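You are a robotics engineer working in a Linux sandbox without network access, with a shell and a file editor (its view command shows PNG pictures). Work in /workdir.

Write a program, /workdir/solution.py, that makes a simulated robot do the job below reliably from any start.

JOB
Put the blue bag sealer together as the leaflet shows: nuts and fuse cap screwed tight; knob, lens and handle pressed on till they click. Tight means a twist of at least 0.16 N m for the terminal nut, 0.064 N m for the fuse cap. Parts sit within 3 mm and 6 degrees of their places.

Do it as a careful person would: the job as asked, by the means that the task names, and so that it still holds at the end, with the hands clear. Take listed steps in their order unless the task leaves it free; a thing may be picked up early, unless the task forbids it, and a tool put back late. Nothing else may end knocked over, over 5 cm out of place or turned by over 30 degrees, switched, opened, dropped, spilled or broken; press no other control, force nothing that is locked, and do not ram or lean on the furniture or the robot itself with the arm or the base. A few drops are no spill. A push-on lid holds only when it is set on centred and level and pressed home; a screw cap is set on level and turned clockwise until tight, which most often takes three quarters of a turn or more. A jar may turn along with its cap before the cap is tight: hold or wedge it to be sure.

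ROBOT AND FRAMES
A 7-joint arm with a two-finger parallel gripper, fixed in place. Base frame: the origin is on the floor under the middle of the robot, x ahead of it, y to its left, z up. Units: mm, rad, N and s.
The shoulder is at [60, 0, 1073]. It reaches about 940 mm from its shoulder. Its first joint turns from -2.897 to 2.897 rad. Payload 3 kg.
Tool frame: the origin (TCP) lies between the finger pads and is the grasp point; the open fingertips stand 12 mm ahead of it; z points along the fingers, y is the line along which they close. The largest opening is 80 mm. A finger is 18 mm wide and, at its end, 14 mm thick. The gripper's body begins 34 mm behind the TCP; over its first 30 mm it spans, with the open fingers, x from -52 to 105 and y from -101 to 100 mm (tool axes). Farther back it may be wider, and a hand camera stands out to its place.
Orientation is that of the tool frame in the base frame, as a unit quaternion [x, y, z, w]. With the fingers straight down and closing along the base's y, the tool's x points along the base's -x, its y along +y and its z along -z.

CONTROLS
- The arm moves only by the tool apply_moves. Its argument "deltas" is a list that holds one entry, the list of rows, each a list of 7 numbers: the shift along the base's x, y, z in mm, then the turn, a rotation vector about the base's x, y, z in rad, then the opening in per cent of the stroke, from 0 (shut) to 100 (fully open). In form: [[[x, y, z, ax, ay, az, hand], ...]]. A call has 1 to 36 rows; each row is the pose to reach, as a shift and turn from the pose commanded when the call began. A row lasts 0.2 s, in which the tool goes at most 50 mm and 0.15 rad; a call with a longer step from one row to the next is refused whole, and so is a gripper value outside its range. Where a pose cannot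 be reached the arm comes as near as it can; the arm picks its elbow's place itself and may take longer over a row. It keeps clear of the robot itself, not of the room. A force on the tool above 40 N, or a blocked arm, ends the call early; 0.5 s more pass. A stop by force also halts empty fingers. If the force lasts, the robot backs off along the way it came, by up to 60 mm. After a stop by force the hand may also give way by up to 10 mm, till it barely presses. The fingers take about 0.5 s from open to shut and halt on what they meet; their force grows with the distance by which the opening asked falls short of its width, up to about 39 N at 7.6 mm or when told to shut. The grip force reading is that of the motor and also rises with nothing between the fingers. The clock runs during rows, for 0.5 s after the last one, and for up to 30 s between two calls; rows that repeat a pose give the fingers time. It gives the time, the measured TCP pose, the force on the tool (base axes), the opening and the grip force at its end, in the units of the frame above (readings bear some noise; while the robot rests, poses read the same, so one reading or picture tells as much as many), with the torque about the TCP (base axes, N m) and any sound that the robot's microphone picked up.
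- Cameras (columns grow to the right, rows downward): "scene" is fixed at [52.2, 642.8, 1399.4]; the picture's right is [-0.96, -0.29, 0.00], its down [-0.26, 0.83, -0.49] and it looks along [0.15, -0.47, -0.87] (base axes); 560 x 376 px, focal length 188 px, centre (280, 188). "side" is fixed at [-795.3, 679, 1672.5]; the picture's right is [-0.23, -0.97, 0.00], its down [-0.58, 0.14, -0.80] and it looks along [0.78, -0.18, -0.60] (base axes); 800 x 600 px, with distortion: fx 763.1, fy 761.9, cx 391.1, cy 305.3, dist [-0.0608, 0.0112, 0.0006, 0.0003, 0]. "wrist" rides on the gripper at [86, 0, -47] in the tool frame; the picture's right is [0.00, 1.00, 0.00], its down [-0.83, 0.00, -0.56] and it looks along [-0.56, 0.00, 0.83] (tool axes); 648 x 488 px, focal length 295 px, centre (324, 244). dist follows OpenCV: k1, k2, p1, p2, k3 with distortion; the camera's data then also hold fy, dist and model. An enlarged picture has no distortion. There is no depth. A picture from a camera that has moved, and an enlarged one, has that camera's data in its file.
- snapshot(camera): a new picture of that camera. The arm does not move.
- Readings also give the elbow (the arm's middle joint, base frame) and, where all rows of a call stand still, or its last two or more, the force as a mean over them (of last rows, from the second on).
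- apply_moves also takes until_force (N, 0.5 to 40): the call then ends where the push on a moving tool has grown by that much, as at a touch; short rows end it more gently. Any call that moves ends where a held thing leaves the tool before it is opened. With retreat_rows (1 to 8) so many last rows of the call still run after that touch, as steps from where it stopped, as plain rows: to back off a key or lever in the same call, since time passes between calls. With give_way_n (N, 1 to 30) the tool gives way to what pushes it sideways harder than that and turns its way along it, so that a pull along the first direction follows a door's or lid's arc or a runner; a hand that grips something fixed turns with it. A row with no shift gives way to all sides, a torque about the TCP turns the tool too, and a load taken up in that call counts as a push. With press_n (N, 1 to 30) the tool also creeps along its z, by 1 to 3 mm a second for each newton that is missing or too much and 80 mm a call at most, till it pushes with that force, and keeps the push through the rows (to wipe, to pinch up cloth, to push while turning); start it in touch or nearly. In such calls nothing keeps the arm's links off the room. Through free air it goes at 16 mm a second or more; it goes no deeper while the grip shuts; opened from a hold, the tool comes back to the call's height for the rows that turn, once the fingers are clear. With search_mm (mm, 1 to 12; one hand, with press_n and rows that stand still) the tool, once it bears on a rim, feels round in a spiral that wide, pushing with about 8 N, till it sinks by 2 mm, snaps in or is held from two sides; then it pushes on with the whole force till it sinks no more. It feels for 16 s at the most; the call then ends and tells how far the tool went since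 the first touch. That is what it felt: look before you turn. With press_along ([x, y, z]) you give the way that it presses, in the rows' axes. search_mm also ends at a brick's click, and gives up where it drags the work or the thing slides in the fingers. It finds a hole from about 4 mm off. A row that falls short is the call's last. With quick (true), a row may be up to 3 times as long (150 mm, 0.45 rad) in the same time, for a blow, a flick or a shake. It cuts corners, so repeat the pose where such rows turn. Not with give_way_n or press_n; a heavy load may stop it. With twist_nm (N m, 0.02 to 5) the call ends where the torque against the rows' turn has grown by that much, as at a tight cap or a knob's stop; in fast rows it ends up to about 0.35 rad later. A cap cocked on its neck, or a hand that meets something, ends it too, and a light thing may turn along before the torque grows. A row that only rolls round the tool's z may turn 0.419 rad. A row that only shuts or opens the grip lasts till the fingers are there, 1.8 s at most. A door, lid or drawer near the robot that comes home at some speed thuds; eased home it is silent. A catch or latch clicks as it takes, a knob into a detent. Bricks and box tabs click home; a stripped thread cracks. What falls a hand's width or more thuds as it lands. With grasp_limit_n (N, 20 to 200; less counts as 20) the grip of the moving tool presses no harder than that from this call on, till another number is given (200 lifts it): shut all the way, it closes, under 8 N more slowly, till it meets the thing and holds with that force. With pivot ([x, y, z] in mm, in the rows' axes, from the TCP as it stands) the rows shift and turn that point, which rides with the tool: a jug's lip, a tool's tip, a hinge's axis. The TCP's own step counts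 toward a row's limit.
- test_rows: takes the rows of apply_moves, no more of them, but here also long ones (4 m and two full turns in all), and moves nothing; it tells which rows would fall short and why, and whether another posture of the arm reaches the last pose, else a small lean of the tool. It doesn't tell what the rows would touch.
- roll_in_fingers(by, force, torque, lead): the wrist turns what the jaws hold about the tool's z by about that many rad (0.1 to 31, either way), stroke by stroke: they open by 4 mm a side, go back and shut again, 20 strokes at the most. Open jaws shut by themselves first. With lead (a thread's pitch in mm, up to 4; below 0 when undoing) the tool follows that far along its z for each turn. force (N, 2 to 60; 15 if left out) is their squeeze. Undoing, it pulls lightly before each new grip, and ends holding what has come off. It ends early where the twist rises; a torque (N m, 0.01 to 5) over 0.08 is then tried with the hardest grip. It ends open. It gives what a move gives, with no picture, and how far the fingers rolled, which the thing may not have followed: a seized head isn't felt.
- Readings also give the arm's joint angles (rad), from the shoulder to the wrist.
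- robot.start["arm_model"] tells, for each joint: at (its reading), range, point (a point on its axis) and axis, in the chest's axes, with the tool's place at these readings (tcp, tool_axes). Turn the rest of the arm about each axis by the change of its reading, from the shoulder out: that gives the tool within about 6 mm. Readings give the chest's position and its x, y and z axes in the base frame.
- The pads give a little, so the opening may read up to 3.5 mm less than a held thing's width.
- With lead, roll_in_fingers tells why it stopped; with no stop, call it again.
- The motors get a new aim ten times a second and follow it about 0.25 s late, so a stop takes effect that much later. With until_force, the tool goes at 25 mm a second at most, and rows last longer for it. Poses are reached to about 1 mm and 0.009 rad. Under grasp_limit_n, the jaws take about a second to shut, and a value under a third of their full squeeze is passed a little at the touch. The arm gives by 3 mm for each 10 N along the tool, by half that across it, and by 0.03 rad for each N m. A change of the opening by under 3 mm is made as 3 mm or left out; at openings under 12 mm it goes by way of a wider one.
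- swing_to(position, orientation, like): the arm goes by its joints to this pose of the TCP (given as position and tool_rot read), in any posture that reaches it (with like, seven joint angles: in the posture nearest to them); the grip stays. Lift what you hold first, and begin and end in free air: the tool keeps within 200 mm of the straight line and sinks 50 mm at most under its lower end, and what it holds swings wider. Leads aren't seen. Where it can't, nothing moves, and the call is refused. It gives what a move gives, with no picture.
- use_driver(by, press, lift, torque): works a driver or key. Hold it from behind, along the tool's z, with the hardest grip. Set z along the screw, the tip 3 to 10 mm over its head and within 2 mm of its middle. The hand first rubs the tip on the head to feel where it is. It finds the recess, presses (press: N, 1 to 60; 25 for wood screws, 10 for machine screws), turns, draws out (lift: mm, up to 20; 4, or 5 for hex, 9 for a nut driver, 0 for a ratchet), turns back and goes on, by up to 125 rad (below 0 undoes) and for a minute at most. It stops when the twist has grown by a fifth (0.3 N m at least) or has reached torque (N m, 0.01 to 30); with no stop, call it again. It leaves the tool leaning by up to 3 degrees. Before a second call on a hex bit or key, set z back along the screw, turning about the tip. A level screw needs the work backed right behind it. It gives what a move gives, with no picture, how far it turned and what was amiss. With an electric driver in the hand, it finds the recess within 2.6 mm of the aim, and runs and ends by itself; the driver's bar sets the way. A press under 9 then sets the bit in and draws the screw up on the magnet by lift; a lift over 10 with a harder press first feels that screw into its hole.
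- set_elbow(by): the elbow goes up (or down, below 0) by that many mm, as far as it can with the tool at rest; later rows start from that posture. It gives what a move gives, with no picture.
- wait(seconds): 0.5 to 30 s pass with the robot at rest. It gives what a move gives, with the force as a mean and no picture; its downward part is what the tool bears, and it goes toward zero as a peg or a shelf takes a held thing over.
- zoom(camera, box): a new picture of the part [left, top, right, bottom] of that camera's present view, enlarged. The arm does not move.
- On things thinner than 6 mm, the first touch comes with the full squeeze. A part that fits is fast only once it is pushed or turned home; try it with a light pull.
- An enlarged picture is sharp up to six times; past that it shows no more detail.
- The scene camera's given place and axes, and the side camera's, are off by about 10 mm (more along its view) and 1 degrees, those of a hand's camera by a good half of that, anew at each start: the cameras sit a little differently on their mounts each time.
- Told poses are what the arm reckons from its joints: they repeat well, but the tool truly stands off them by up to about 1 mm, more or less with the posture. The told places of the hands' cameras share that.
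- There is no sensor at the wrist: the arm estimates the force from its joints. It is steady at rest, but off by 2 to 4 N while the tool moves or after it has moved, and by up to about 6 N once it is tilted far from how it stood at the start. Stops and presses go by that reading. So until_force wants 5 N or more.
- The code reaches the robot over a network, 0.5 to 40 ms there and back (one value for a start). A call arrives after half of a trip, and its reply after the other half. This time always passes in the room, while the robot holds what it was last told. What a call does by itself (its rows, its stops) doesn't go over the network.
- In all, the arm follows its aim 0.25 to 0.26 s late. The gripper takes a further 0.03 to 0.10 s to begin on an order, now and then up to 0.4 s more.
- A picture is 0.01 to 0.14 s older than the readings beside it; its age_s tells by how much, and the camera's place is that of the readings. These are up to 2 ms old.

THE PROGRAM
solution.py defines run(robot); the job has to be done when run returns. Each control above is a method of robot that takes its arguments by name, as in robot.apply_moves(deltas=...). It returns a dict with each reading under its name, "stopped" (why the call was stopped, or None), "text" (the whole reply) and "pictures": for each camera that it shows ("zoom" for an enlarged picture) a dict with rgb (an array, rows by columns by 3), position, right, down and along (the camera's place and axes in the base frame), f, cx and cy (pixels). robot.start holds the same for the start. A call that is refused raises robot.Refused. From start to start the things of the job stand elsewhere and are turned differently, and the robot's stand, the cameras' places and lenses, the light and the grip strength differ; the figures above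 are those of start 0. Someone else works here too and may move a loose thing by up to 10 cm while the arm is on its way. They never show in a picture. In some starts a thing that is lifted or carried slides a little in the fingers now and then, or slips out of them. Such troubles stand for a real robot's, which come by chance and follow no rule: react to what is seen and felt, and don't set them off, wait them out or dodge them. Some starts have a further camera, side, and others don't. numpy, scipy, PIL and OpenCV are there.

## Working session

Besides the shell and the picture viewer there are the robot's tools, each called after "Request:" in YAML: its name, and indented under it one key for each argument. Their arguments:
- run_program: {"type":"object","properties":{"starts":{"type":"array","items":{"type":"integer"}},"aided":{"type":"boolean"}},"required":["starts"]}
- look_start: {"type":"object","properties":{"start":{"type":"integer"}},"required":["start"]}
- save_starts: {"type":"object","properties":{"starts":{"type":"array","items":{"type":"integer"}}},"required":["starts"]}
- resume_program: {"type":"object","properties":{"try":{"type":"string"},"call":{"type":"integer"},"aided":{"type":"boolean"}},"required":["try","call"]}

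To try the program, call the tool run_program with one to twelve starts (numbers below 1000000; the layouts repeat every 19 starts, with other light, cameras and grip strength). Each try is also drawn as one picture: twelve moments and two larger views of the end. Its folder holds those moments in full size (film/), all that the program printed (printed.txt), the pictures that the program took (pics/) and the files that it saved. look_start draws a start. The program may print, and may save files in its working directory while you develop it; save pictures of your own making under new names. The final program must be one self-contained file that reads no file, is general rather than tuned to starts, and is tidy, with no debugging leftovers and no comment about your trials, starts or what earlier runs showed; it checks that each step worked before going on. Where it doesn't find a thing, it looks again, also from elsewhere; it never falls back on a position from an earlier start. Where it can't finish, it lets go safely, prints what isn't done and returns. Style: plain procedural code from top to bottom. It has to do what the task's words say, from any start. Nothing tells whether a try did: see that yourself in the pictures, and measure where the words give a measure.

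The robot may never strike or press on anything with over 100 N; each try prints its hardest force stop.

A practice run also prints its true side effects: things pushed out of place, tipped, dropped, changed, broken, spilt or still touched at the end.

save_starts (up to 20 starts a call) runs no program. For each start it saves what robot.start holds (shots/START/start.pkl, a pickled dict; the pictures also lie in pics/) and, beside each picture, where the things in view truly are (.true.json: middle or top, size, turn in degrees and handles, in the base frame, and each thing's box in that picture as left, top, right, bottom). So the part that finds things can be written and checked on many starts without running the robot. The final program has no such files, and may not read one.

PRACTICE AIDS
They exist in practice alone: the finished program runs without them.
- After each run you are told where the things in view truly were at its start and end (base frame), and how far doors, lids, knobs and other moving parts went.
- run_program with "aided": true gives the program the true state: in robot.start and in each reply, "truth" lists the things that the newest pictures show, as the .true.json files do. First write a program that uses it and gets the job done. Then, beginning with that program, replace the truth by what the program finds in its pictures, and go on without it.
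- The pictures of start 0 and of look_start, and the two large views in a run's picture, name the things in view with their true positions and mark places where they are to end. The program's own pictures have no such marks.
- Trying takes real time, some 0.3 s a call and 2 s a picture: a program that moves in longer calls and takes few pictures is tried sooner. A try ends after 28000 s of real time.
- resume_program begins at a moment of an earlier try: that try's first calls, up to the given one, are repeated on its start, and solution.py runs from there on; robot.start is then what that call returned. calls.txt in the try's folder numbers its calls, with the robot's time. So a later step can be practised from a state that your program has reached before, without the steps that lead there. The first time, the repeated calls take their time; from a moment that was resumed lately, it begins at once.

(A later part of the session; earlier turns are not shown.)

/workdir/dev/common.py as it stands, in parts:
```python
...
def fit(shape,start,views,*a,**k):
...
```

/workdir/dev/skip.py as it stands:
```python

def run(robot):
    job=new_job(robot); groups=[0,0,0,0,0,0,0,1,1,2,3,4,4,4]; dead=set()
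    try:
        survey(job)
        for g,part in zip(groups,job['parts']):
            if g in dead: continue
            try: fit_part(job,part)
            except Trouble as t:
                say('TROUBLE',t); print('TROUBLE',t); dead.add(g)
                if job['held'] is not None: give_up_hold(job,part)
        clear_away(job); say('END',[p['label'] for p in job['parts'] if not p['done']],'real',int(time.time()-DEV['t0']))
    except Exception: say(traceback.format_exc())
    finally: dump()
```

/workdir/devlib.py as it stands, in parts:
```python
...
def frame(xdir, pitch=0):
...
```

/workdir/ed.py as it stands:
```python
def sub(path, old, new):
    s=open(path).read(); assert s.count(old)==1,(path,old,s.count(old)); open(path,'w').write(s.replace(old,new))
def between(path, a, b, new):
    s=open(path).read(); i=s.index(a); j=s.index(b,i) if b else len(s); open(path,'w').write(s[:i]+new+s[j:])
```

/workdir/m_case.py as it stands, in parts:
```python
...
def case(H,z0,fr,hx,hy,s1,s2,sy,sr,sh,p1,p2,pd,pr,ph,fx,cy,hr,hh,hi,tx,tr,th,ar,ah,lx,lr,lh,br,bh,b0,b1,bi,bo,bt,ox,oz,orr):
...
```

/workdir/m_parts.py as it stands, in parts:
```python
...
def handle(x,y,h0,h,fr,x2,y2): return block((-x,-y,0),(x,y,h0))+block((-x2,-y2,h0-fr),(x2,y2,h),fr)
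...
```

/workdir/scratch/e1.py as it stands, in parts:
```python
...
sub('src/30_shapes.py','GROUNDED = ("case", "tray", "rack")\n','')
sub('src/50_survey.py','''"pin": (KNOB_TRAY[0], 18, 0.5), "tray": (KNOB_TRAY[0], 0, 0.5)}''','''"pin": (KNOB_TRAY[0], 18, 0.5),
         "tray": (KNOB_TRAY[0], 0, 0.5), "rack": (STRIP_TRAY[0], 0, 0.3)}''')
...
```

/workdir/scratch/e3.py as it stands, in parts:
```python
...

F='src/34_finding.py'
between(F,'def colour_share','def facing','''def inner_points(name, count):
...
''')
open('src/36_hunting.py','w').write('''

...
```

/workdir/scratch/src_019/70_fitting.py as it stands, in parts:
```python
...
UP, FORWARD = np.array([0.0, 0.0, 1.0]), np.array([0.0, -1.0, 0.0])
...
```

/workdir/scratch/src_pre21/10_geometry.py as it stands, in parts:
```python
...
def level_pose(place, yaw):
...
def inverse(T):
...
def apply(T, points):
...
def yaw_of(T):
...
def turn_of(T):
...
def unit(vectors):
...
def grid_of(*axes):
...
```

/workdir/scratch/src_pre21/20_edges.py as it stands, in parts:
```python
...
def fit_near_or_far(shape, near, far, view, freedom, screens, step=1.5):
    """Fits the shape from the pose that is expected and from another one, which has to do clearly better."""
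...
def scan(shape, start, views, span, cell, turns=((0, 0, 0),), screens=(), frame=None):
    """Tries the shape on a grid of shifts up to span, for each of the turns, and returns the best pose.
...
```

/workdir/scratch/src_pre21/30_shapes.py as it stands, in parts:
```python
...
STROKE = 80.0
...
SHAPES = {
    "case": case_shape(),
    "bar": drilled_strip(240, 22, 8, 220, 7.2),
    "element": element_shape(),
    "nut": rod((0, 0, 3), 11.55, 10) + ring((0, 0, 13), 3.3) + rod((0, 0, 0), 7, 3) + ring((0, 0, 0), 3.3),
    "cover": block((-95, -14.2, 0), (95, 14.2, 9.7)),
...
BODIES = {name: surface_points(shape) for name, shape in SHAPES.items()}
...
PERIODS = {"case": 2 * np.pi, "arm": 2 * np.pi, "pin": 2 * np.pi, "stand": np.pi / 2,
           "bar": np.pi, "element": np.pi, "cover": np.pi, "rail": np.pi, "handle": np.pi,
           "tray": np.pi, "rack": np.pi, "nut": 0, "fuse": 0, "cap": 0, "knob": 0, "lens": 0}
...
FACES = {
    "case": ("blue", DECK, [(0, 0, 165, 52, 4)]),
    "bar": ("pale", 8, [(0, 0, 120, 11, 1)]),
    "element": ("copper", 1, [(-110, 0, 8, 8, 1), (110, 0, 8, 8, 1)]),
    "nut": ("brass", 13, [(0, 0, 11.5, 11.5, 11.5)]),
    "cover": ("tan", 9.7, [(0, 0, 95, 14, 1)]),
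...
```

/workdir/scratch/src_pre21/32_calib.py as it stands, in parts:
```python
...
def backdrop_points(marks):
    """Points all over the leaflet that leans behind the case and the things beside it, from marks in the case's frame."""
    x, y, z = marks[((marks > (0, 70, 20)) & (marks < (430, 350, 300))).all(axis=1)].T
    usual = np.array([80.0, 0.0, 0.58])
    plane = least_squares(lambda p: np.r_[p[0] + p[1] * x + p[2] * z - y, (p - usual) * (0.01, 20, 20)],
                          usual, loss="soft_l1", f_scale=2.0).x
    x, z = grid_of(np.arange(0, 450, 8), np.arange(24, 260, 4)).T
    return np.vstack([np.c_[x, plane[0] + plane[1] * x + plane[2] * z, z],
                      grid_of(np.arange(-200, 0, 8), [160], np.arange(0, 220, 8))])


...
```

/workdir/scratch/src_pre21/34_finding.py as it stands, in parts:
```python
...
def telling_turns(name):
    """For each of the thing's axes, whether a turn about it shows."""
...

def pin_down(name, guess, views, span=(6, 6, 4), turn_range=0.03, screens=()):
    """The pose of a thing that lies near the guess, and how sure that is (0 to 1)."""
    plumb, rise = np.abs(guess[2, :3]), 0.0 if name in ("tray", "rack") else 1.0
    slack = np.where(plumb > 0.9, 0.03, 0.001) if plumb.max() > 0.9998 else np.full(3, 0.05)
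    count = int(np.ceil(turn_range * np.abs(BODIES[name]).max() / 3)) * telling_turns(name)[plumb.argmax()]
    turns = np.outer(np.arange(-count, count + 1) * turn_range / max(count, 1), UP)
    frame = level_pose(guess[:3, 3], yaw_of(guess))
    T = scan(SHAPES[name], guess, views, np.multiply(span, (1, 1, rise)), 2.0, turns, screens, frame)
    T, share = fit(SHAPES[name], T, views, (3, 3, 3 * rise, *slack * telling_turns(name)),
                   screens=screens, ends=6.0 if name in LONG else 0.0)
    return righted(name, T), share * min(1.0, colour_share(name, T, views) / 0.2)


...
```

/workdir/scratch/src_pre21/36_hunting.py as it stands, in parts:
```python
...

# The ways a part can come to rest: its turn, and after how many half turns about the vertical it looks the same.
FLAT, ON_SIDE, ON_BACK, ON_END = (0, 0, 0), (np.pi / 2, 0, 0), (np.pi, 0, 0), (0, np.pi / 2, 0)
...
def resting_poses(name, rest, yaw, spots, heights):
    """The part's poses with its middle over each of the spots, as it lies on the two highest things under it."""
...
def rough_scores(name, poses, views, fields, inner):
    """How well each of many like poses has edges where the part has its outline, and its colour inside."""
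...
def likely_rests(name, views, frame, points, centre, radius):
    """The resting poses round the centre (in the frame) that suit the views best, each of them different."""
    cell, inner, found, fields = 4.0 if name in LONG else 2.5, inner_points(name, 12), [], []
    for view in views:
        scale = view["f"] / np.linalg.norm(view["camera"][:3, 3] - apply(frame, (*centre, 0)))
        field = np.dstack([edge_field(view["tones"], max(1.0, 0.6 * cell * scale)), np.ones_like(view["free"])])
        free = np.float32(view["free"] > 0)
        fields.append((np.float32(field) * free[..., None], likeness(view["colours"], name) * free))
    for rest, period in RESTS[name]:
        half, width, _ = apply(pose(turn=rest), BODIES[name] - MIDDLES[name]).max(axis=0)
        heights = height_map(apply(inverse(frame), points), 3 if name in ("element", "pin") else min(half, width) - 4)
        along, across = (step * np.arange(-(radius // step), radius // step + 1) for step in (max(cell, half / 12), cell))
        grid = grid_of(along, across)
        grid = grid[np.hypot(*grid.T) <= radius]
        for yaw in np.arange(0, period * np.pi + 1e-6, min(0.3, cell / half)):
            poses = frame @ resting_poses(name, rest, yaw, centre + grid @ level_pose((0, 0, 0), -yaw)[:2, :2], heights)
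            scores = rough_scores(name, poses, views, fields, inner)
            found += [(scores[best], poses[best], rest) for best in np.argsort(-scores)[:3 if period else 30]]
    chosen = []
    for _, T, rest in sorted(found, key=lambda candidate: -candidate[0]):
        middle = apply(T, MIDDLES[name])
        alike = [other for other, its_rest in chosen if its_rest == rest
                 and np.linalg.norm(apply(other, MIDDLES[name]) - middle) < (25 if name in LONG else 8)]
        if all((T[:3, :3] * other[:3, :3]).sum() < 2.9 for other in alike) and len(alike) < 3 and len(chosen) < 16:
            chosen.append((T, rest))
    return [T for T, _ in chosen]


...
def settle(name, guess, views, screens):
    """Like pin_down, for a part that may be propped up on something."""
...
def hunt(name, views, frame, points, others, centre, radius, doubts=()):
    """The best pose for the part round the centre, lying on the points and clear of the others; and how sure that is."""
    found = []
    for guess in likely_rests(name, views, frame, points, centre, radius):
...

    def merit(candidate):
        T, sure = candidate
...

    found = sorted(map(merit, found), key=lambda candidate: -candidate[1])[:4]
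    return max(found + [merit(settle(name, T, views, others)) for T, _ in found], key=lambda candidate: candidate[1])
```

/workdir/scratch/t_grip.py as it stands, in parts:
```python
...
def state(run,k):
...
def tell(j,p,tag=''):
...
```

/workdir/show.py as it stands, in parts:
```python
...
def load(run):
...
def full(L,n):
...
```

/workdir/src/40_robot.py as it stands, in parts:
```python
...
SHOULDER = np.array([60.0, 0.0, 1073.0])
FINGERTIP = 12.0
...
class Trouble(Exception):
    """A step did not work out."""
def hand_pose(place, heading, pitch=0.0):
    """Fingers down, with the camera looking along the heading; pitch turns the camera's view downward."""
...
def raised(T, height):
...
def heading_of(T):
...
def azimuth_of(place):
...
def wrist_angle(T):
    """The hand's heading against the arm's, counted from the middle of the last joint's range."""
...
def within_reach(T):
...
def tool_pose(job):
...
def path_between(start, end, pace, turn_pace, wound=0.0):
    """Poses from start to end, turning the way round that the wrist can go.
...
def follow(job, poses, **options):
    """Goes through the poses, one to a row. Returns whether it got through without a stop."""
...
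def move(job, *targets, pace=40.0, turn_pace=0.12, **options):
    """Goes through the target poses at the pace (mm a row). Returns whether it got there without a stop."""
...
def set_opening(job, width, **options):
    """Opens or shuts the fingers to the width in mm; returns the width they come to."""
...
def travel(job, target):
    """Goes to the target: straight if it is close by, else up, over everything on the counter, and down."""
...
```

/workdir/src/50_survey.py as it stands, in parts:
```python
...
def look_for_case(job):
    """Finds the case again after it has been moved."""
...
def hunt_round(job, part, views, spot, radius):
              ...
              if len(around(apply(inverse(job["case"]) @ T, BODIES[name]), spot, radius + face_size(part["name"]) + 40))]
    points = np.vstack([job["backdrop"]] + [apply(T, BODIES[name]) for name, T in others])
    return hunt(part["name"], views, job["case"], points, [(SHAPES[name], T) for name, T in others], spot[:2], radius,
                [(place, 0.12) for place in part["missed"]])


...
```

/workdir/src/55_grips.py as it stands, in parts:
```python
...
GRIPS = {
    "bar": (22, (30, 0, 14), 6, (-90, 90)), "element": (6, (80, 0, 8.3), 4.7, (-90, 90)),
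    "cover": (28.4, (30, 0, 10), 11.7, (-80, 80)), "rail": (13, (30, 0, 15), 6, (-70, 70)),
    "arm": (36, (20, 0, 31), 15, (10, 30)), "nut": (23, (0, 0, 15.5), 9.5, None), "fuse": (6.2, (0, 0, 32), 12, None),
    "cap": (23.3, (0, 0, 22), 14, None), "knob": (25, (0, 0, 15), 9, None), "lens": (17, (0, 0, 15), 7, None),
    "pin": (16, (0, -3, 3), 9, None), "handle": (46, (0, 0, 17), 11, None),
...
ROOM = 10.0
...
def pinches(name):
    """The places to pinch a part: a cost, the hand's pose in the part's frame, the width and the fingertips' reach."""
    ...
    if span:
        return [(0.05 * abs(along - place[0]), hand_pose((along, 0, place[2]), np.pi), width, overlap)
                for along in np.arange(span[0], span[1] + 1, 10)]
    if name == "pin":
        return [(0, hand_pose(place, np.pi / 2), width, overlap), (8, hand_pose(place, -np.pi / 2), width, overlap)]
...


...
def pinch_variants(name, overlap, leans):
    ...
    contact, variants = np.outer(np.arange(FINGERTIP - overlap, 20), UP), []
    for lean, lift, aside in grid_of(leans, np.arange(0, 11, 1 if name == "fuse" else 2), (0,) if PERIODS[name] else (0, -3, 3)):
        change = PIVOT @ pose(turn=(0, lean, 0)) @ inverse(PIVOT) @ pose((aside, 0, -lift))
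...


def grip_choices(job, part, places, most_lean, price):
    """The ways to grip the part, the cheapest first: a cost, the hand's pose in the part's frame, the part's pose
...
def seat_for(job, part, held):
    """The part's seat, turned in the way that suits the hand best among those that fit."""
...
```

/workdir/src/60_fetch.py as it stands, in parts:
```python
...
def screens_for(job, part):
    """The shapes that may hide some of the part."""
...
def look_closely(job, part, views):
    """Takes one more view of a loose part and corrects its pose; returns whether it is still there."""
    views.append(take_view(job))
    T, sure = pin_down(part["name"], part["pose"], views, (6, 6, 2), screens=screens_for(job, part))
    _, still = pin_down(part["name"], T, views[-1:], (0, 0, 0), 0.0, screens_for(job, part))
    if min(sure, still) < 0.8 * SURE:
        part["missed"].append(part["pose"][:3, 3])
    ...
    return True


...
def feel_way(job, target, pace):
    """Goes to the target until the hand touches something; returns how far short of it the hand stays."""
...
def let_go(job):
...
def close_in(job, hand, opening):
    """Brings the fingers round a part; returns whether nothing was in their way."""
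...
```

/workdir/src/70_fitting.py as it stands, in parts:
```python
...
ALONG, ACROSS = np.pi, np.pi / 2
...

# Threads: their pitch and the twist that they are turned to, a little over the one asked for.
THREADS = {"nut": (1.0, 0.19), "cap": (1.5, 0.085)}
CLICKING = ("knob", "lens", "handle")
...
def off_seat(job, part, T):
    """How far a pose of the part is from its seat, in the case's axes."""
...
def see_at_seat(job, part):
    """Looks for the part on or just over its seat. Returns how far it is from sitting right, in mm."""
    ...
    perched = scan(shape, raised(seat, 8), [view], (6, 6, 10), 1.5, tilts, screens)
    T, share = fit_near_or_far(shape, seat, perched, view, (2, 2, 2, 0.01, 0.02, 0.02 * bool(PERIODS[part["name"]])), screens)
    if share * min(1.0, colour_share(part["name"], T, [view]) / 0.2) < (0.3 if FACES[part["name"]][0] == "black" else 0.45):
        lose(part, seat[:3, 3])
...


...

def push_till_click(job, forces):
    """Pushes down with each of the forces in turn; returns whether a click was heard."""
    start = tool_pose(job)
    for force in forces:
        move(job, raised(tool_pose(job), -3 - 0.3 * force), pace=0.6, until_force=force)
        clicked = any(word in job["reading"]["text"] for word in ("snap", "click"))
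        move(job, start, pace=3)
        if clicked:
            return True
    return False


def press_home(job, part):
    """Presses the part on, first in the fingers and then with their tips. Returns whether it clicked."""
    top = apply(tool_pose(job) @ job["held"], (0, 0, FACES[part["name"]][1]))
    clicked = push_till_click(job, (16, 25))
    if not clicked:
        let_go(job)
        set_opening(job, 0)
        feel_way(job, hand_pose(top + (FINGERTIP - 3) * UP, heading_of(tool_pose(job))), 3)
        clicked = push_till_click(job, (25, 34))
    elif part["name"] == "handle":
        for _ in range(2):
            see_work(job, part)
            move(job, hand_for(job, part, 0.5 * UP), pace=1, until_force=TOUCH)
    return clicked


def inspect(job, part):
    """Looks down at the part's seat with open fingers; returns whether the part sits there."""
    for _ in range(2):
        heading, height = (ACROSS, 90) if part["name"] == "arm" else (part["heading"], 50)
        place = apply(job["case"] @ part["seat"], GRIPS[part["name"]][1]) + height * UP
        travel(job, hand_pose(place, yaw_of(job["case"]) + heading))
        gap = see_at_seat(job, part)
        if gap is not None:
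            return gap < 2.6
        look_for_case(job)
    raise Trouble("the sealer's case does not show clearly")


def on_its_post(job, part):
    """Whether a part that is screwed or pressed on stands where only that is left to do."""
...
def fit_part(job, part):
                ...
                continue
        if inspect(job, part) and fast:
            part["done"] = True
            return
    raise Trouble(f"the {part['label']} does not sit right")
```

View /tmp/m1.png

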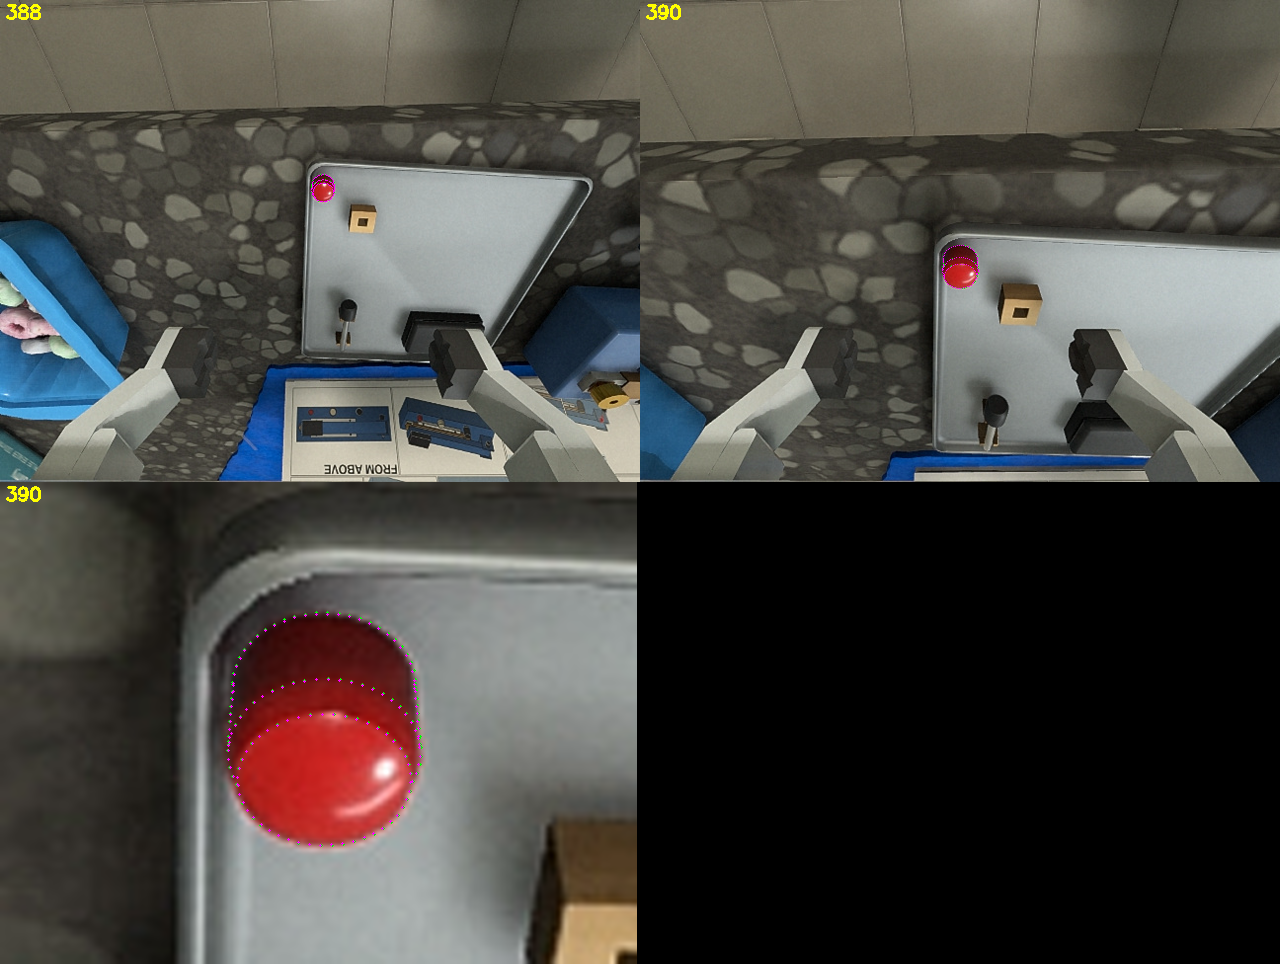

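```bash
cd /workdir && cat > scratch/t_tray.py <<'E'
import sys
run=sys.argv[1]; names=sys.argv[2:]
sys.argv=['x']
from show import *
np.set_printoptions(suppress=True,precision=1,linewidth=200)
L=load(run); C=pickle.load(open('/workdir/runs/%s/state_0.pkl'%run,'rb'))['case']; last={}
for v in L['views']:
    for t in v['truth'] or []:
        if any(n in t['name'] for n in names):
            p=apply(inverse(C),t['centre']); k=t['name']
            if k not in last or np.abs(p-last[k][0]).max()>1.6 or abs(t['yaw']-last[k][1])>1 and 'tray' in k:
                print(v['n'],k,p,round(t['yaw']-np.degrees(yaw_of(C))),t['tilt']); last[k]=(p,t['yaw'])
E
./py scratch/t_tray.py 022_start5 tray lens | head -20; grep -E "^##|state|choice|grip " runs/022_start5/dev.txt | sed -n 1,200p | grep -A5 -E "## (fuse|timer|terminal)" | cut -c1-170 | grep -v "^--"
```

```text
## terminal nut by the hinge
   choice [ 0.   0.  15.5] direct cost 0 lean/roll -0.00 -0.00 pitch -0.00 head 2.09 swing 0.0 gap 3.2 low 5.4 0.8s
   choice [ 0.   0.  15.5] direct cost 1 lean/roll -0.00 -0.00 pitch -0.00 head 2.09 swing 0.0 gap 2.4 low 4.6 0.5s
  grip True w 22.1 force 35.2 at [296.6 -51.7  19.3 heading 2.09 wrist 0.28
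== state 3 after call 141 t 398.5 real 347
## terminal nut at the free end
   choice [ 0.   0.  15.5] direct cost 0 lean/roll -0.00 -0.00 pitch -0.00 head 2.09 swing 0.0 gap 4.9 low 7.5 0.5s
   choice [ 0.   0.  15.5] direct cost 0 lean/roll -0.00 -0.00 pitch -0.00 head 2.09 swing 0.0 gap 3.1 low 5.7 0.5s
  grip True w 21.3 force 35.0 at [ 253.8 -119.9   20.1 heading 2.10 wrist 0.29
== state 4 after call 198 t 661.1 real 505
## strip cover
## fuse
   choice [ 0.  0. 32.] direct cost 0 lean/roll -0.00 -0.00 pitch 0.00 head 1.86 swing 0.0 gap 7.5 low 23.0 5.2s
   choice [ 0.  0. 32.] direct cost 0 lean/roll -0.00 -0.00 pitch 0.00 head 1.86 swing 0.0 gap 9.2 low 24.7 5.7s
  grip True w 5.1 force 35.4 at [ 371.8 -114.2   36.7 heading 1.86 wrist 0.16
== state 8 after call 307 t 811.2 real 638
## fuse cap
   choice [ 0.  0. 22.] direct cost 0 lean/roll -0.00 -0.00 pitch -0.00 head 1.89 swing 0.0 gap 9.8 low 12.6 0.7s
   choice [ 0.  0. 22.] direct cost 0 lean/roll -0.00 -0.00 pitch -0.00 head 1.89 swing 0.0 gap 10.2 low 13.0 0.8s
  grip True w 21.8 force 34.9 at [358.6 -72.1  26.2 heading 1.89 wrist 0.13
== state 9 after call 363 t 963.8 real 750
## timer knob
   choice [ 0.  0. 15.] direct cost 1 lean/roll -0.00 -0.00 pitch -0.00 head 2.67 swing 0.0 gap 3.7 low 6.9 0.6s
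   choice [ 0.  0. 15.] direct cost 1 lean/roll -0.00 -0.00 pitch -0.00 head 2.67 swing 0.0 gap 3.7 low 7.5 0.3s
  grip True w 24.2 force 35.5 at [331.8  29.4  19.1 heading 2.67 wrist 0.80
== state 10 after call 386 t 998.0 real 773
## lamp lensTraceback (most recent call last):
  File "/workdir/scratch/t_tray.py", line 6, in <module>
    L=load(run); C=pickle.load(open('/workdir/runs/%s/state_0.pkl'%run,'rb'))['case']; last={}
  File "/workdir/show.py", line 5, in load
    L=pickle.load(open('/workdir/runs/%s/log.pkl'%run,'rb')); V={}
                  ~~~~^^^^^^^^^^^^^^^^^^^^^^^^^^^^^^^^^^^^^
FileNotFoundError: [Errno 2] No such file or directory: '/workdir/runs/<function run at 0x7f9b9664e7a0>/log.pkl'
```

```bash
cd /workdir && sed -i 's/^run=sys.argv\[1\]/RUN=sys.argv[1]/; s/load(run)/load(RUN)/; s/%run,/%RUN,/' scratch/t_tray.py && ./py scratch/t_tray.py 022_start5 tray lens | head -20; sed -n 28,50p runs/022_start5/dev.txt | cut -c1-200; grep -A8 "## terminal nut at" runs/022_start5/dev.txt | cut -c1-200
```

```text
2 lamp lens [ 397.4 -151.5   12.1] 135 0
2 knob tray [309.5 -53.7  11. ] -3 0
14 strip tray [-320.5  -63.4    6.4] 2 0
398 lamp lens [ 395.3 -152.3   12.1] 127 0
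398 knob tray [301.9 -58.9  11. ] 0 0
418 lamp lens [ 393.2 -153.    12.1] 126 0
418 knob tray [299.8 -58.2  11. ] 0 0
449 lamp lens [ 388.2 -152.5   12.1] 135 0
449 knob tray [286.9 -76.3  11. ] 9 0
574 knob tray [286.1 -74.2  11. ] 8 0
607 knob tray [288.2 -74.8  11. ] 8 0
611 lamp lens [ 389.  -154.6   12.1] 134 0
   look#47 True 0.85 0.80 [ 0.1 -0.   0.2] [0 0 0] at [-319.5 -105.5   11.3] [ 0  0 31]
  grip True w 5.0 force 34.7 at [-239.4 -103.4   18.3 heading -3.10 wrist 0.41
   held#52 True 0.84 0.83 [-0.2 -0.1  0.5] [-1  6  0] w 5.0
   transport True [115.3  11.9  96.6] 5.6s
   held#55 True 0.87 0.86 [-0.3 -0.2 -0.8] [ 0 -8  2] w 4.8
   case#55 True 0.81 0.80 [ 0.1 -0.5 -0.2] [0 0 0]
   held#57 True 0.87 0.87 [ 0.9 -0.1 -0.4] [  0 -12   1] w 4.8
   case#57 True 0.81 0.81 [-0.   0.1  0.2] [0 0 0]
   held#59 True 0.88 0.85 [-0.1  0.  -0.4] [-1 -3  0] w 4.8
   case#59 True 0.80 0.80 [-0.3  0.2  0. ] [0 0 0]
   held#61 True 0.84 0.85 [ 0.  -0.  -0.2] [ 0 -2  1] w 4.8
   case#61 True 0.80 0.80 [ 0.3 -0.   0.1] [0 0 0]
   held#63 True 0.85 0.85 [ 0.2  0.  -0.1] [ 0 -2  0] w 4.8
   case#63 True 0.80 0.80 [-0.1  0.4 -0.2] [0 0 0]
  #64 apply {'until_force': 8.0} [115.2  11.9  86.7] F [-0.4, -0.3, 1.3] w 4.8 | stopped in row 4: touch
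  #65 apply {'until_force': 8.0} [115.2  11.8  86.4] F [-1.9, 0.4, -0.5] w 4.8 | stopped in row 4: touch
   held#66 True 0.82 0.80 [-0.1 -0.1 -0. ] [-1 -2  1] w 4.8
   held#68 True 0.85 0.85 [-0.1  0.1 -0.3] [-1 -2 -1] w 4.8
   case#68 True 0.81 0.81 [-0.   0.   0.1] [0 0 0]
   held#70 True 0.86 0.68 [ 0.1  0.  -0.2] [-1 -3  0] w 4.8
   case#70 True 0.83 0.83 [-0.1 -0.2 -0.2] [0 0 0]
   held#72 True 0.85 0.69 [ 0.1 -0.  -0.1] [-1 -1  0] w 4.8
   case#72 True 0.82 0.82 [ 0.1 -0.   0. ] [0 0 0]
## terminal nut at the free end
   choice [ 0.   0.  15.5] direct cost 0 lean/roll -0.00 -0.00 pitch -0.00 head 2.09 swing 0.0 gap 4.9 low 7.5 0.5s
   look#143 True 0.90 0.90 [ 0.1  0.6 -1.8] [0 0 0] at [ 253.  -119.3    2.6] [ 0  0 -2]
   choice [ 0.   0.  15.5] direct cost 0 lean/roll -0.00 -0.00 pitch -0.00 head 2.09 swing 0.0 gap 3.1 low 5.7 0.5s
   look#145 True 0.93 0.95 [ 0.3 -0.6  1.6] [0 0 0] at [ 253.3 -119.9    4.2] [ 0  0 -2]
  grip True w 21.3 force 35.0 at [ 253.8 -119.9   20.1 heading 2.10 wrist 0.29
   held#150 True 0.99 0.98 [-0.1  0.1  0.2] [-1 -3  0] w 21.3
   transport True [144.7  12.  105.2] 3.4s
   held#152 True 0.93 0.93 [-0.  -0.   0.1] [-1 -2  0] w 21.3
```

```bash
cd /workdir && cat > scratch/t_arm.py <<'E'
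exec(open('/workdir/scratch/t_grip.py').read().split("if __name__")[0])
for RUN in ('022_start10','022_start12'):
  j=state(RUN,11); p=j['parts'][11]; print(apply(inverse(j['case']),p['pose'][:3,3]), yaw_of(inverse(j['case'])@p['pose']), 'case', j['case'][:3,3], yaw_of(j['case']))
  for cost,hand,held,w in grip_choices(j,p,pinches('arm'),0.3,lambda h:0)[:3]:
    h=p['pose']@hand; s=seat_for(j,dict(p,swing=0),held)@inverse(held)
    for T in (h,s):
        outward = T[:3, 3] - SHOULDER
        wrist = outward - 207 * T[:3, 2] - 88 * unit(outward - T[:3, 2] * (outward @ T[:3, 2]))
        print(cost,within_reach(T),'%.2f'%wrist_angle(T),np.linalg.norm(wrist), '%.2f'%azimuth_of(T[:3,3]))
E
./py scratch/t_arm.py; grep -A12 "## pressure arm" runs/022_start10/dev.txt | cut -c1-200;  grep -A8 "## pressure arm" runs/022_start12/dev.txt | cut -c1-200
```

```text
[ -10.9 -146.8    0.2] 2.8554554712274487 case [409.2 408.3 702.2] -0.7839517223458505
3.385397979324871 False -2.82 339.7933723791022 0.97
3.385397979324871 True 0.75 464.17053527793865 0.83
3.3871371256692804 False -2.82 339.8250566370995 0.97
3.3871371256692804 True 0.75 464.16701720024946 0.83
3.7071371256692807 False -2.82 346.1730588122917 0.97
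3.7071371256692807 True 0.75 463.844725720572 0.82
[  21.3 -106.4    0.4] -3.0617103035436792 case [480.4 493.7 702.3] -0.8338537525040021
2.8363721425445223 True -2.43 471.7454875144978 0.89
2.8363721425445223 True 0.69 573.1292293254401 0.83
2.8396326580642444 True -2.43 471.73497782804054 0.89
2.8396326580642444 True 0.69 573.1451402018274 0.83
3.1531116270248005 True -2.43 473.1349004383639 0.89
3.1531116270248005 True 0.69 571.8564126916912 0.83
## pressure arm
TROUBLE the pressure arm is out of reach
END ['heating element', 'terminal nut by the hinge', 'terminal nut at the free end', 'strip cover', 'back clamp rail', 'front clamp rail', 'pressure arm', 'hinge pin', 'handle'] real 933
## pressure arm
   choice [20.  0. 31.] direct cost 11 lean/roll -0.00 -0.22 pitch 0.00 head 0.08 swing 0.0 gap 3.3 low 11.4 0.1s
   look#407 True 0.62 0.62 [-0.7 -0.1  0. ] [ 0  0 -1] at [  21.9 -106.2    0.4] [   -3     3 -3063]
   choice [20.  0. 31.] direct cost 11 lean/roll -0.00 -0.22 pitch 0.00 head 0.08 swing 0.0 gap 3.1 low 11.4 0.1s
   look#409 True 0.59 0.63 [-0.1 -0.3 -0.4] [ 0 -1 -1] at [  22.  -105.9   -0. ] [   -4     2 -3064]
  grip True w 38.4 force 35.0 at [   2.5 -107.8   30.5 heading 0.08 wrist -2.43
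   held#414 True 0.36 0.36 [ 0.3 -0.2 -0.2] [  1 -13   3] w 38.4
   transport True [ 19.8 -58.5 145.6] 7.0s
   held#417 True 0.51 0.55 [ 1.6 -0.2 -1.2] [ 2 18 -4] w 38.4
```

```bash
cd /workdir && cat > /tmp/e.py <<'E'
from ed import *
# finding: height can be held
sub('src/34_finding.py','''def pin_down(name, guess, views, span=(6, 6, 4), turn_range=0.03, screens=()):
    """The pose of a thing that lies near the guess, and how sure that is (0 to 1)."""
    plumb, rise = np.abs(guess[2, :3]), 0.0 if name in ("tray", "rack") else 1.0
''','''def pin_down(name, guess, views, span=(6, 6, 4), turn_range=0.03, screens=()):
    """The pose of a thing that lies near the guess, and how sure that is (0 to 1).
    One view tells little about height, and the trays' rims tell nothing; there it is left as it is."""
    plumb, rise = np.abs(guess[2, :3]), len(views) > 1 and name not in ("tray", "rack")
''')
sub('src/34_finding.py','''    T, share = fit(SHAPES[name], T, views, (3, 3, 3 * rise, *slack * telling_turns(name)),
''','''    T, share = fit(SHAPES[name], T, views, (*np.where(plumb > 0.9, 3 * rise, 3), *slack * telling_turns(name)),
''')
sub('src/60_fetch.py','''    T, sure = pin_down(part["name"], part["pose"], views, (6, 6, 2), screens=screens_for(job, part))
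    _, still = pin_down(part["name"], T, views[-1:], (0, 0, 0), 0.0, screens_for(job, part))
''','''    screens = screens_for(job, part)
    T, sure = max((pin_down(part["name"], part["pose"], views, span, screens=screens) for span in ((0, 0, 0), (6, 6, 2))),
                  key=lambda found: found[1])
    _, still = pin_down(part["name"], T, views[-1:], (0, 0, 0), 0.0, screens)
''')
# grips
sub('src/55_grips.py','"knob": (25, (0, 0, 15), 9, None), "lens": (17, (0, 0, 15), 7, None),','"knob": (25, (0, 0, 15), 12, None), "lens": (17, (0, 0, 15), 10, None),')
sub('src/55_grips.py','''        return [(0.05 * abs(along - place[0]), hand_pose((along, 0, place[2]), np.pi), width, overlap)
                for along in np.arange(span[0], span[1] + 1, 10)]
''','''        return [(0.05 * abs(along - place[0]) + cost, hand_pose((along, 0, place[2]), heading), width, overlap)
                for along in np.arange(span[0], span[1] + 1, 10)
                for cost, heading in ((0, np.pi), (20, 0))[:1 + (name == "arm")]]
''')
sub('src/55_grips.py','np.arange(0, 11, 1 if name == "fuse" else 2)','np.arange(0, 11, 1 if name in ("fuse", "lens") else 2)')
# hunting only where a part can lie
sub('src/50_survey.py','''    points = np.vstack([job["backdrop"]] + [apply(T, BODIES[name]) for name, T in others])
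''','''    points = np.vstack([job["backdrop"] + 10 * HIGHEST * UP] + [apply(T, BODIES[name]) for name, T in others])
''')
sub('src/36_hunting.py','''# The ways a part can come''','''# How high and how far back a part can lie, in the case's frame.
HIGHEST, FARTHEST = 125.0, 150.0

# The ways a part can come''')
sub('src/36_hunting.py','''            poses = frame @ resting_poses(name, rest, yaw, centre + grid @ level_pose((0, 0, 0), -yaw)[:2, :2], heights)
            scores = rough_scores(name, poses, views, fields, inner)
''','''            poses = resting_poses(name, rest, yaw, centre + grid @ level_pose((0, 0, 0), -yaw)[:2, :2], heights)
            poses = frame @ poses[(poses[:, 1, 3] < FARTHEST) & (poses[:, 2, 3] < HIGHEST) & (np.abs(poses[:, 2, 0]) < 0.5 + abs(rest[1]))]
            scores = rough_scores(name, poses, views, fields, inner) if len(poses) else np.zeros(0)
''')
sub('src/36_hunting.py','''    return max(found + [merit(settle(name, T, views, others)) for T, _ in found], key=lambda candidate: candidate[1])
''','''    found += [merit(settle(name, T, views, others)) for T, _ in found]
    return max(found, key=lambda candidate: candidate[1], default=(frame, 0.0))
''')
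sub('src/32_calib.py','''                      grid_of(np.arange(-200, 0, 8), [160], np.arange(0, 220, 8))])''','''                      grid_of(np.arange(-200, 0, 8), [160], np.arange(0, 220, 8)),
                      grid_of(np.arange(-220, 0, 8), [135], [230, 250])])''')
# pressing
between('src/70_fitting.py','def push_till_click','def on_its_post','''def push_till_click(job, forces):
    """Pushes down with each of the forces in turn; returns whether a click was heard."""
    for force in forces:
        start = tool_pose(job)
        bottom = raised(start, -3 - 0.3 * force)
        through = follow(job, path_between(start, bottom, 0.6, 0.1) + [bottom] + path_between(bottom, start, 4, 0.1),
                         until_force=force)
        clicked = any(word in job["reading"]["text"] for word in ("snap", "click"))
        if not through:
            move(job, start, pace=3)
        if clicked:
            return True
    return False


def press_home(job, part):
    """Presses the part on, first in the fingers and then with their tips. Returns whether it clicked."""
    top = apply(tool_pose(job) @ job["held"], (0, 0, FACES[part["name"]][1]))
    if push_till_click(job, (18, 28)):
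        return True
    let_go(job)
    set_opening(job, 0)
    feel_way(job, hand_pose(top + (FINGERTIP - 3) * UP, heading_of(tool_pose(job))), 3)
    return push_till_click(job, (25, 34))


def inspect(job, part):
    """Looks down at the part's seat with open fingers; returns whether the part sits there."""
    for _ in range(2):
        heading, height = (ACROSS, 90) if part["name"] == "arm" else (part["heading"], 50)
        place = apply(job["case"] @ part["seat"], GRIPS[part["name"]][1]) + height * UP
        travel(job, hand_pose(place, yaw_of(job["case"]) + heading))
        gap = see_at_seat(job, part)
        if gap is not None:
            return gap < TOLERANCES.get(part["name"], 2.6)
        look_for_case(job)
    raise Trouble("the sealer's case does not show clearly")


def centre_arm(job, handle):
    """Shuts the fingers round the handle, over its place, if the arm's free end has swung aside on its pin."""
    for _ in range(3):
        if handle["pose"] is None or abs(off_seat(job, handle, handle["pose"])[1]) < 1.3:
            return
        if close_in(job, job["case"] @ handle["seat"] @ hand_pose(GRIPS["handle"][1], ALONG), STROKE - ROOM):
            set_opening(job, 0)
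        let_go(job)
        inspect(job, handle)


''')
sub('src/70_fitting.py','''# Threads: their pitch''','''# The arm can still swing and sag a little when it is set down, and the handle goes with it.
TOLERANCES = {"arm": 3.5, "handle": 9.0}

# Threads: their pitch''')
sub('src/70_fitting.py','''    T, share = fit_near_or_far(shape, seat, perched, view, (2, 2, 2, 0.01, 0.02, 0.02 * bool(PERIODS[part["name"]])), screens)
''','''    near, freedom = seat, (2, 2, 2, 0.01, 0.02, 0.02 * bool(PERIODS[part["name"]]))
    if part["name"] == "handle":
        near, freedom = scan(shape, seat, [view], (0, 8, 0), 1.0, screens=screens), (0.05, 2, 0.05, 0, 0, 0.01)
    T, share = fit_near_or_far(shape, near, perched, view, freedom, screens)
''')
sub('src/70_fitting.py','''        if inspect(job, part) and fast:
            part["done"] = True
            return
''','''        if inspect(job, part) and fast:
            if part["name"] == "handle":
                centre_arm(job, part)
            part["done"] = True
            return
        fast = part["name"] not in (*THREADS, *CLICKING)
''')
E
./py /tmp/e.py && cat > scratch/t_seat.py <<'E'
import sys
sys.argv=['x']
from show import *
np.set_printoptions(suppress=True,precision=1,linewidth=200)
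def rel(T,ref):
    if T is None or ref is None: return 'None'
    D=inverse(ref)@T; return '%s %s'%(D[:3,3],(turn_of(D)*1000).round(0).astype(int))
def state(RUN,k):
    j=pickle.load(open('/workdir/runs/%s/state_%d.pkl'%(RUN,k),'rb')); j['bumps']=[]; return j
import re
for s in (1,5,11,12,16):
    RUN='022_start%d'%s; L=load(RUN); txt=open('runs/%s/dev.txt'%RUN).read().split('## handle')[1]
    for n in re.findall(r'seat#(\d+)',txt)[:3]:
        j=state(RUN,13); p=j['parts'][13]; v=full(L,int(n)); take_view=lambda job:v
        import show; show.take_view=take_view
        g=see_at_seat(j,p); tr=[t for t in v['truth'] if t['name']=='arm handle'][0]
        print(s,n,g,rel(p['pose'],j['case']@p['seat']),'true',apply(inverse(j['case']@p['seat']),tr['centre']))
for s,n in ((7,150),(14,160)):
    RUN='022_start%d'%s; L=load(RUN); j=state(RUN,7); p=j['parts'][7]; v=full(L,n); show.take_view=lambda job:v
    P=p['pose'].copy(); print(look_closely(j,p,[]),rel(p['pose'],P))
E
./py scratch/t_seat.py; cat > /tmp/t.py <<'E'
exec(open('/workdir/scratch/t_grip.py').read().split("if __name__")[0])
for RUN,k in (('022_start10',11),('022_start12',11),('022_start5',10),('022_start1',11)):
  j=state(RUN,k); p=j['parts'][k]; tell(j,p)
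E
./py /tmp/t.py
```

```text
1 460 5.178548786539706 [-1.5 -2.7 -2.5] [ 0 40 -7] true [ 0.8 -2.2  8.8]
1 487 7.063238810915395 [-0.1  6.7  0.1] [ 0  0 10] true [0.8 6.9 9.7]
1 499 7.287264517503931 [0.  6.6 0.5] [ 0 20 17] true [0.9 6.8 9.9]
5 594 1.2816492348592787 [ 0.1  1.2 -0.1] [0 0 3] true [0.7 0.3 9.3]
5 632 5.870052227030102 [-0.   5.7  0. ] [0 0 4] true [ 1.3  5.  10.1]
5 644 6.025855363560127 [-0.   5.9  0.1] [ 0  0 -4] true [ 0.5  5.2 10.3]
11 483 0.9885919128959177 [ 0.  -0.8 -0.1] [ 0  0 -4] true [-1.  -1.3  8.8]
11 495 1.514605996054139 [ 0.  -1.3 -0.1] [ 0  0 -5] true [-1.  -1.3  8.6]
11 507 1.3233932063542375 [ 0.  -1.2 -0.1] [ 0  0 -4] true [-0.9 -1.2  8.6]
12 487 6.824666394799713 [4.5 0.4 3.5] [  0 -40  -7] true [ 0.2 -2.1  8.1]
12 499 1.9636613965220089 [1.5 1.  0.5] [ 0  0 -2] true [ 0.4 -0.2  8. ]
12 511 3.711480648485411 [ 0.1 -3.7 -0.1] [ 0  0 -2] true [-0.6 -4.1  8. ]
16 457 1.8777232558063497 [ 0.  -1.7 -0. ] [ 0  0 -4] true [ 0.2 -0.8  9.1]
16 469 0.9171517882407781 [ 0.   0.9 -0. ] [0 0 0] true [0.3 0.2 9.2]
16 481 1.0055441356743489 [ 0.   0.9 -0. ] [0 0 3] true [0.3 0.3 9.3]
True [0.  0.4 0. ] [0 0 0]
True [-0.7  0.2  0. ] [0 0 0]
arm  [20.  0. 31.] direct cost 21 lean/roll -0.00 0.00 pitch 0.00 head 2.86 swing 0.0 gap 5.2 low 19.1  0.0s
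arm  [20.  0. 31.] direct cost 11 lean/roll -0.00 -0.22 pitch 0.00 head 0.08 swing 0.0 gap 3.3 low 11.4  0.1s
lens  [ 0. -0. 22.] direct cost 18 lean/roll -0.00 -0.00 pitch -0.00 head 1.88 swing 0.0 gap 1.2 low 13.6  3.9s
arm  [20.  0. 31.] direct cost 9 lean/roll -0.00 0.22 pitch -0.00 head 3.08 swing 0.0 gap 9.3 low 11.3  0.1s
```

```bash
cd /workdir && cat > /tmp/e.py <<'E'
from ed import *
between('src/70_fitting.py','def centre_arm','def on_its_post','''def centre_arm(job, handle):
    """Shuts the fingers round the handle, over its place, since the arm's free end may have swung aside on its pin."""
    for _ in range(3):
        if close_in(job, job["case"] @ handle["seat"] @ hand_pose(GRIPS["handle"][1], ALONG), STROKE - ROOM):
            set_opening(job, 0)
        let_go(job)
        if inspect(job, handle) and abs(off_seat(job, handle, handle["pose"])[1]) < 1.8:
            return
    raise Trouble("the pressure arm does not stay over the strip")


''')
E
./py /tmp/e.py
./build.sh dev/common.py dev/skip.py
```

```text
(no output)
```

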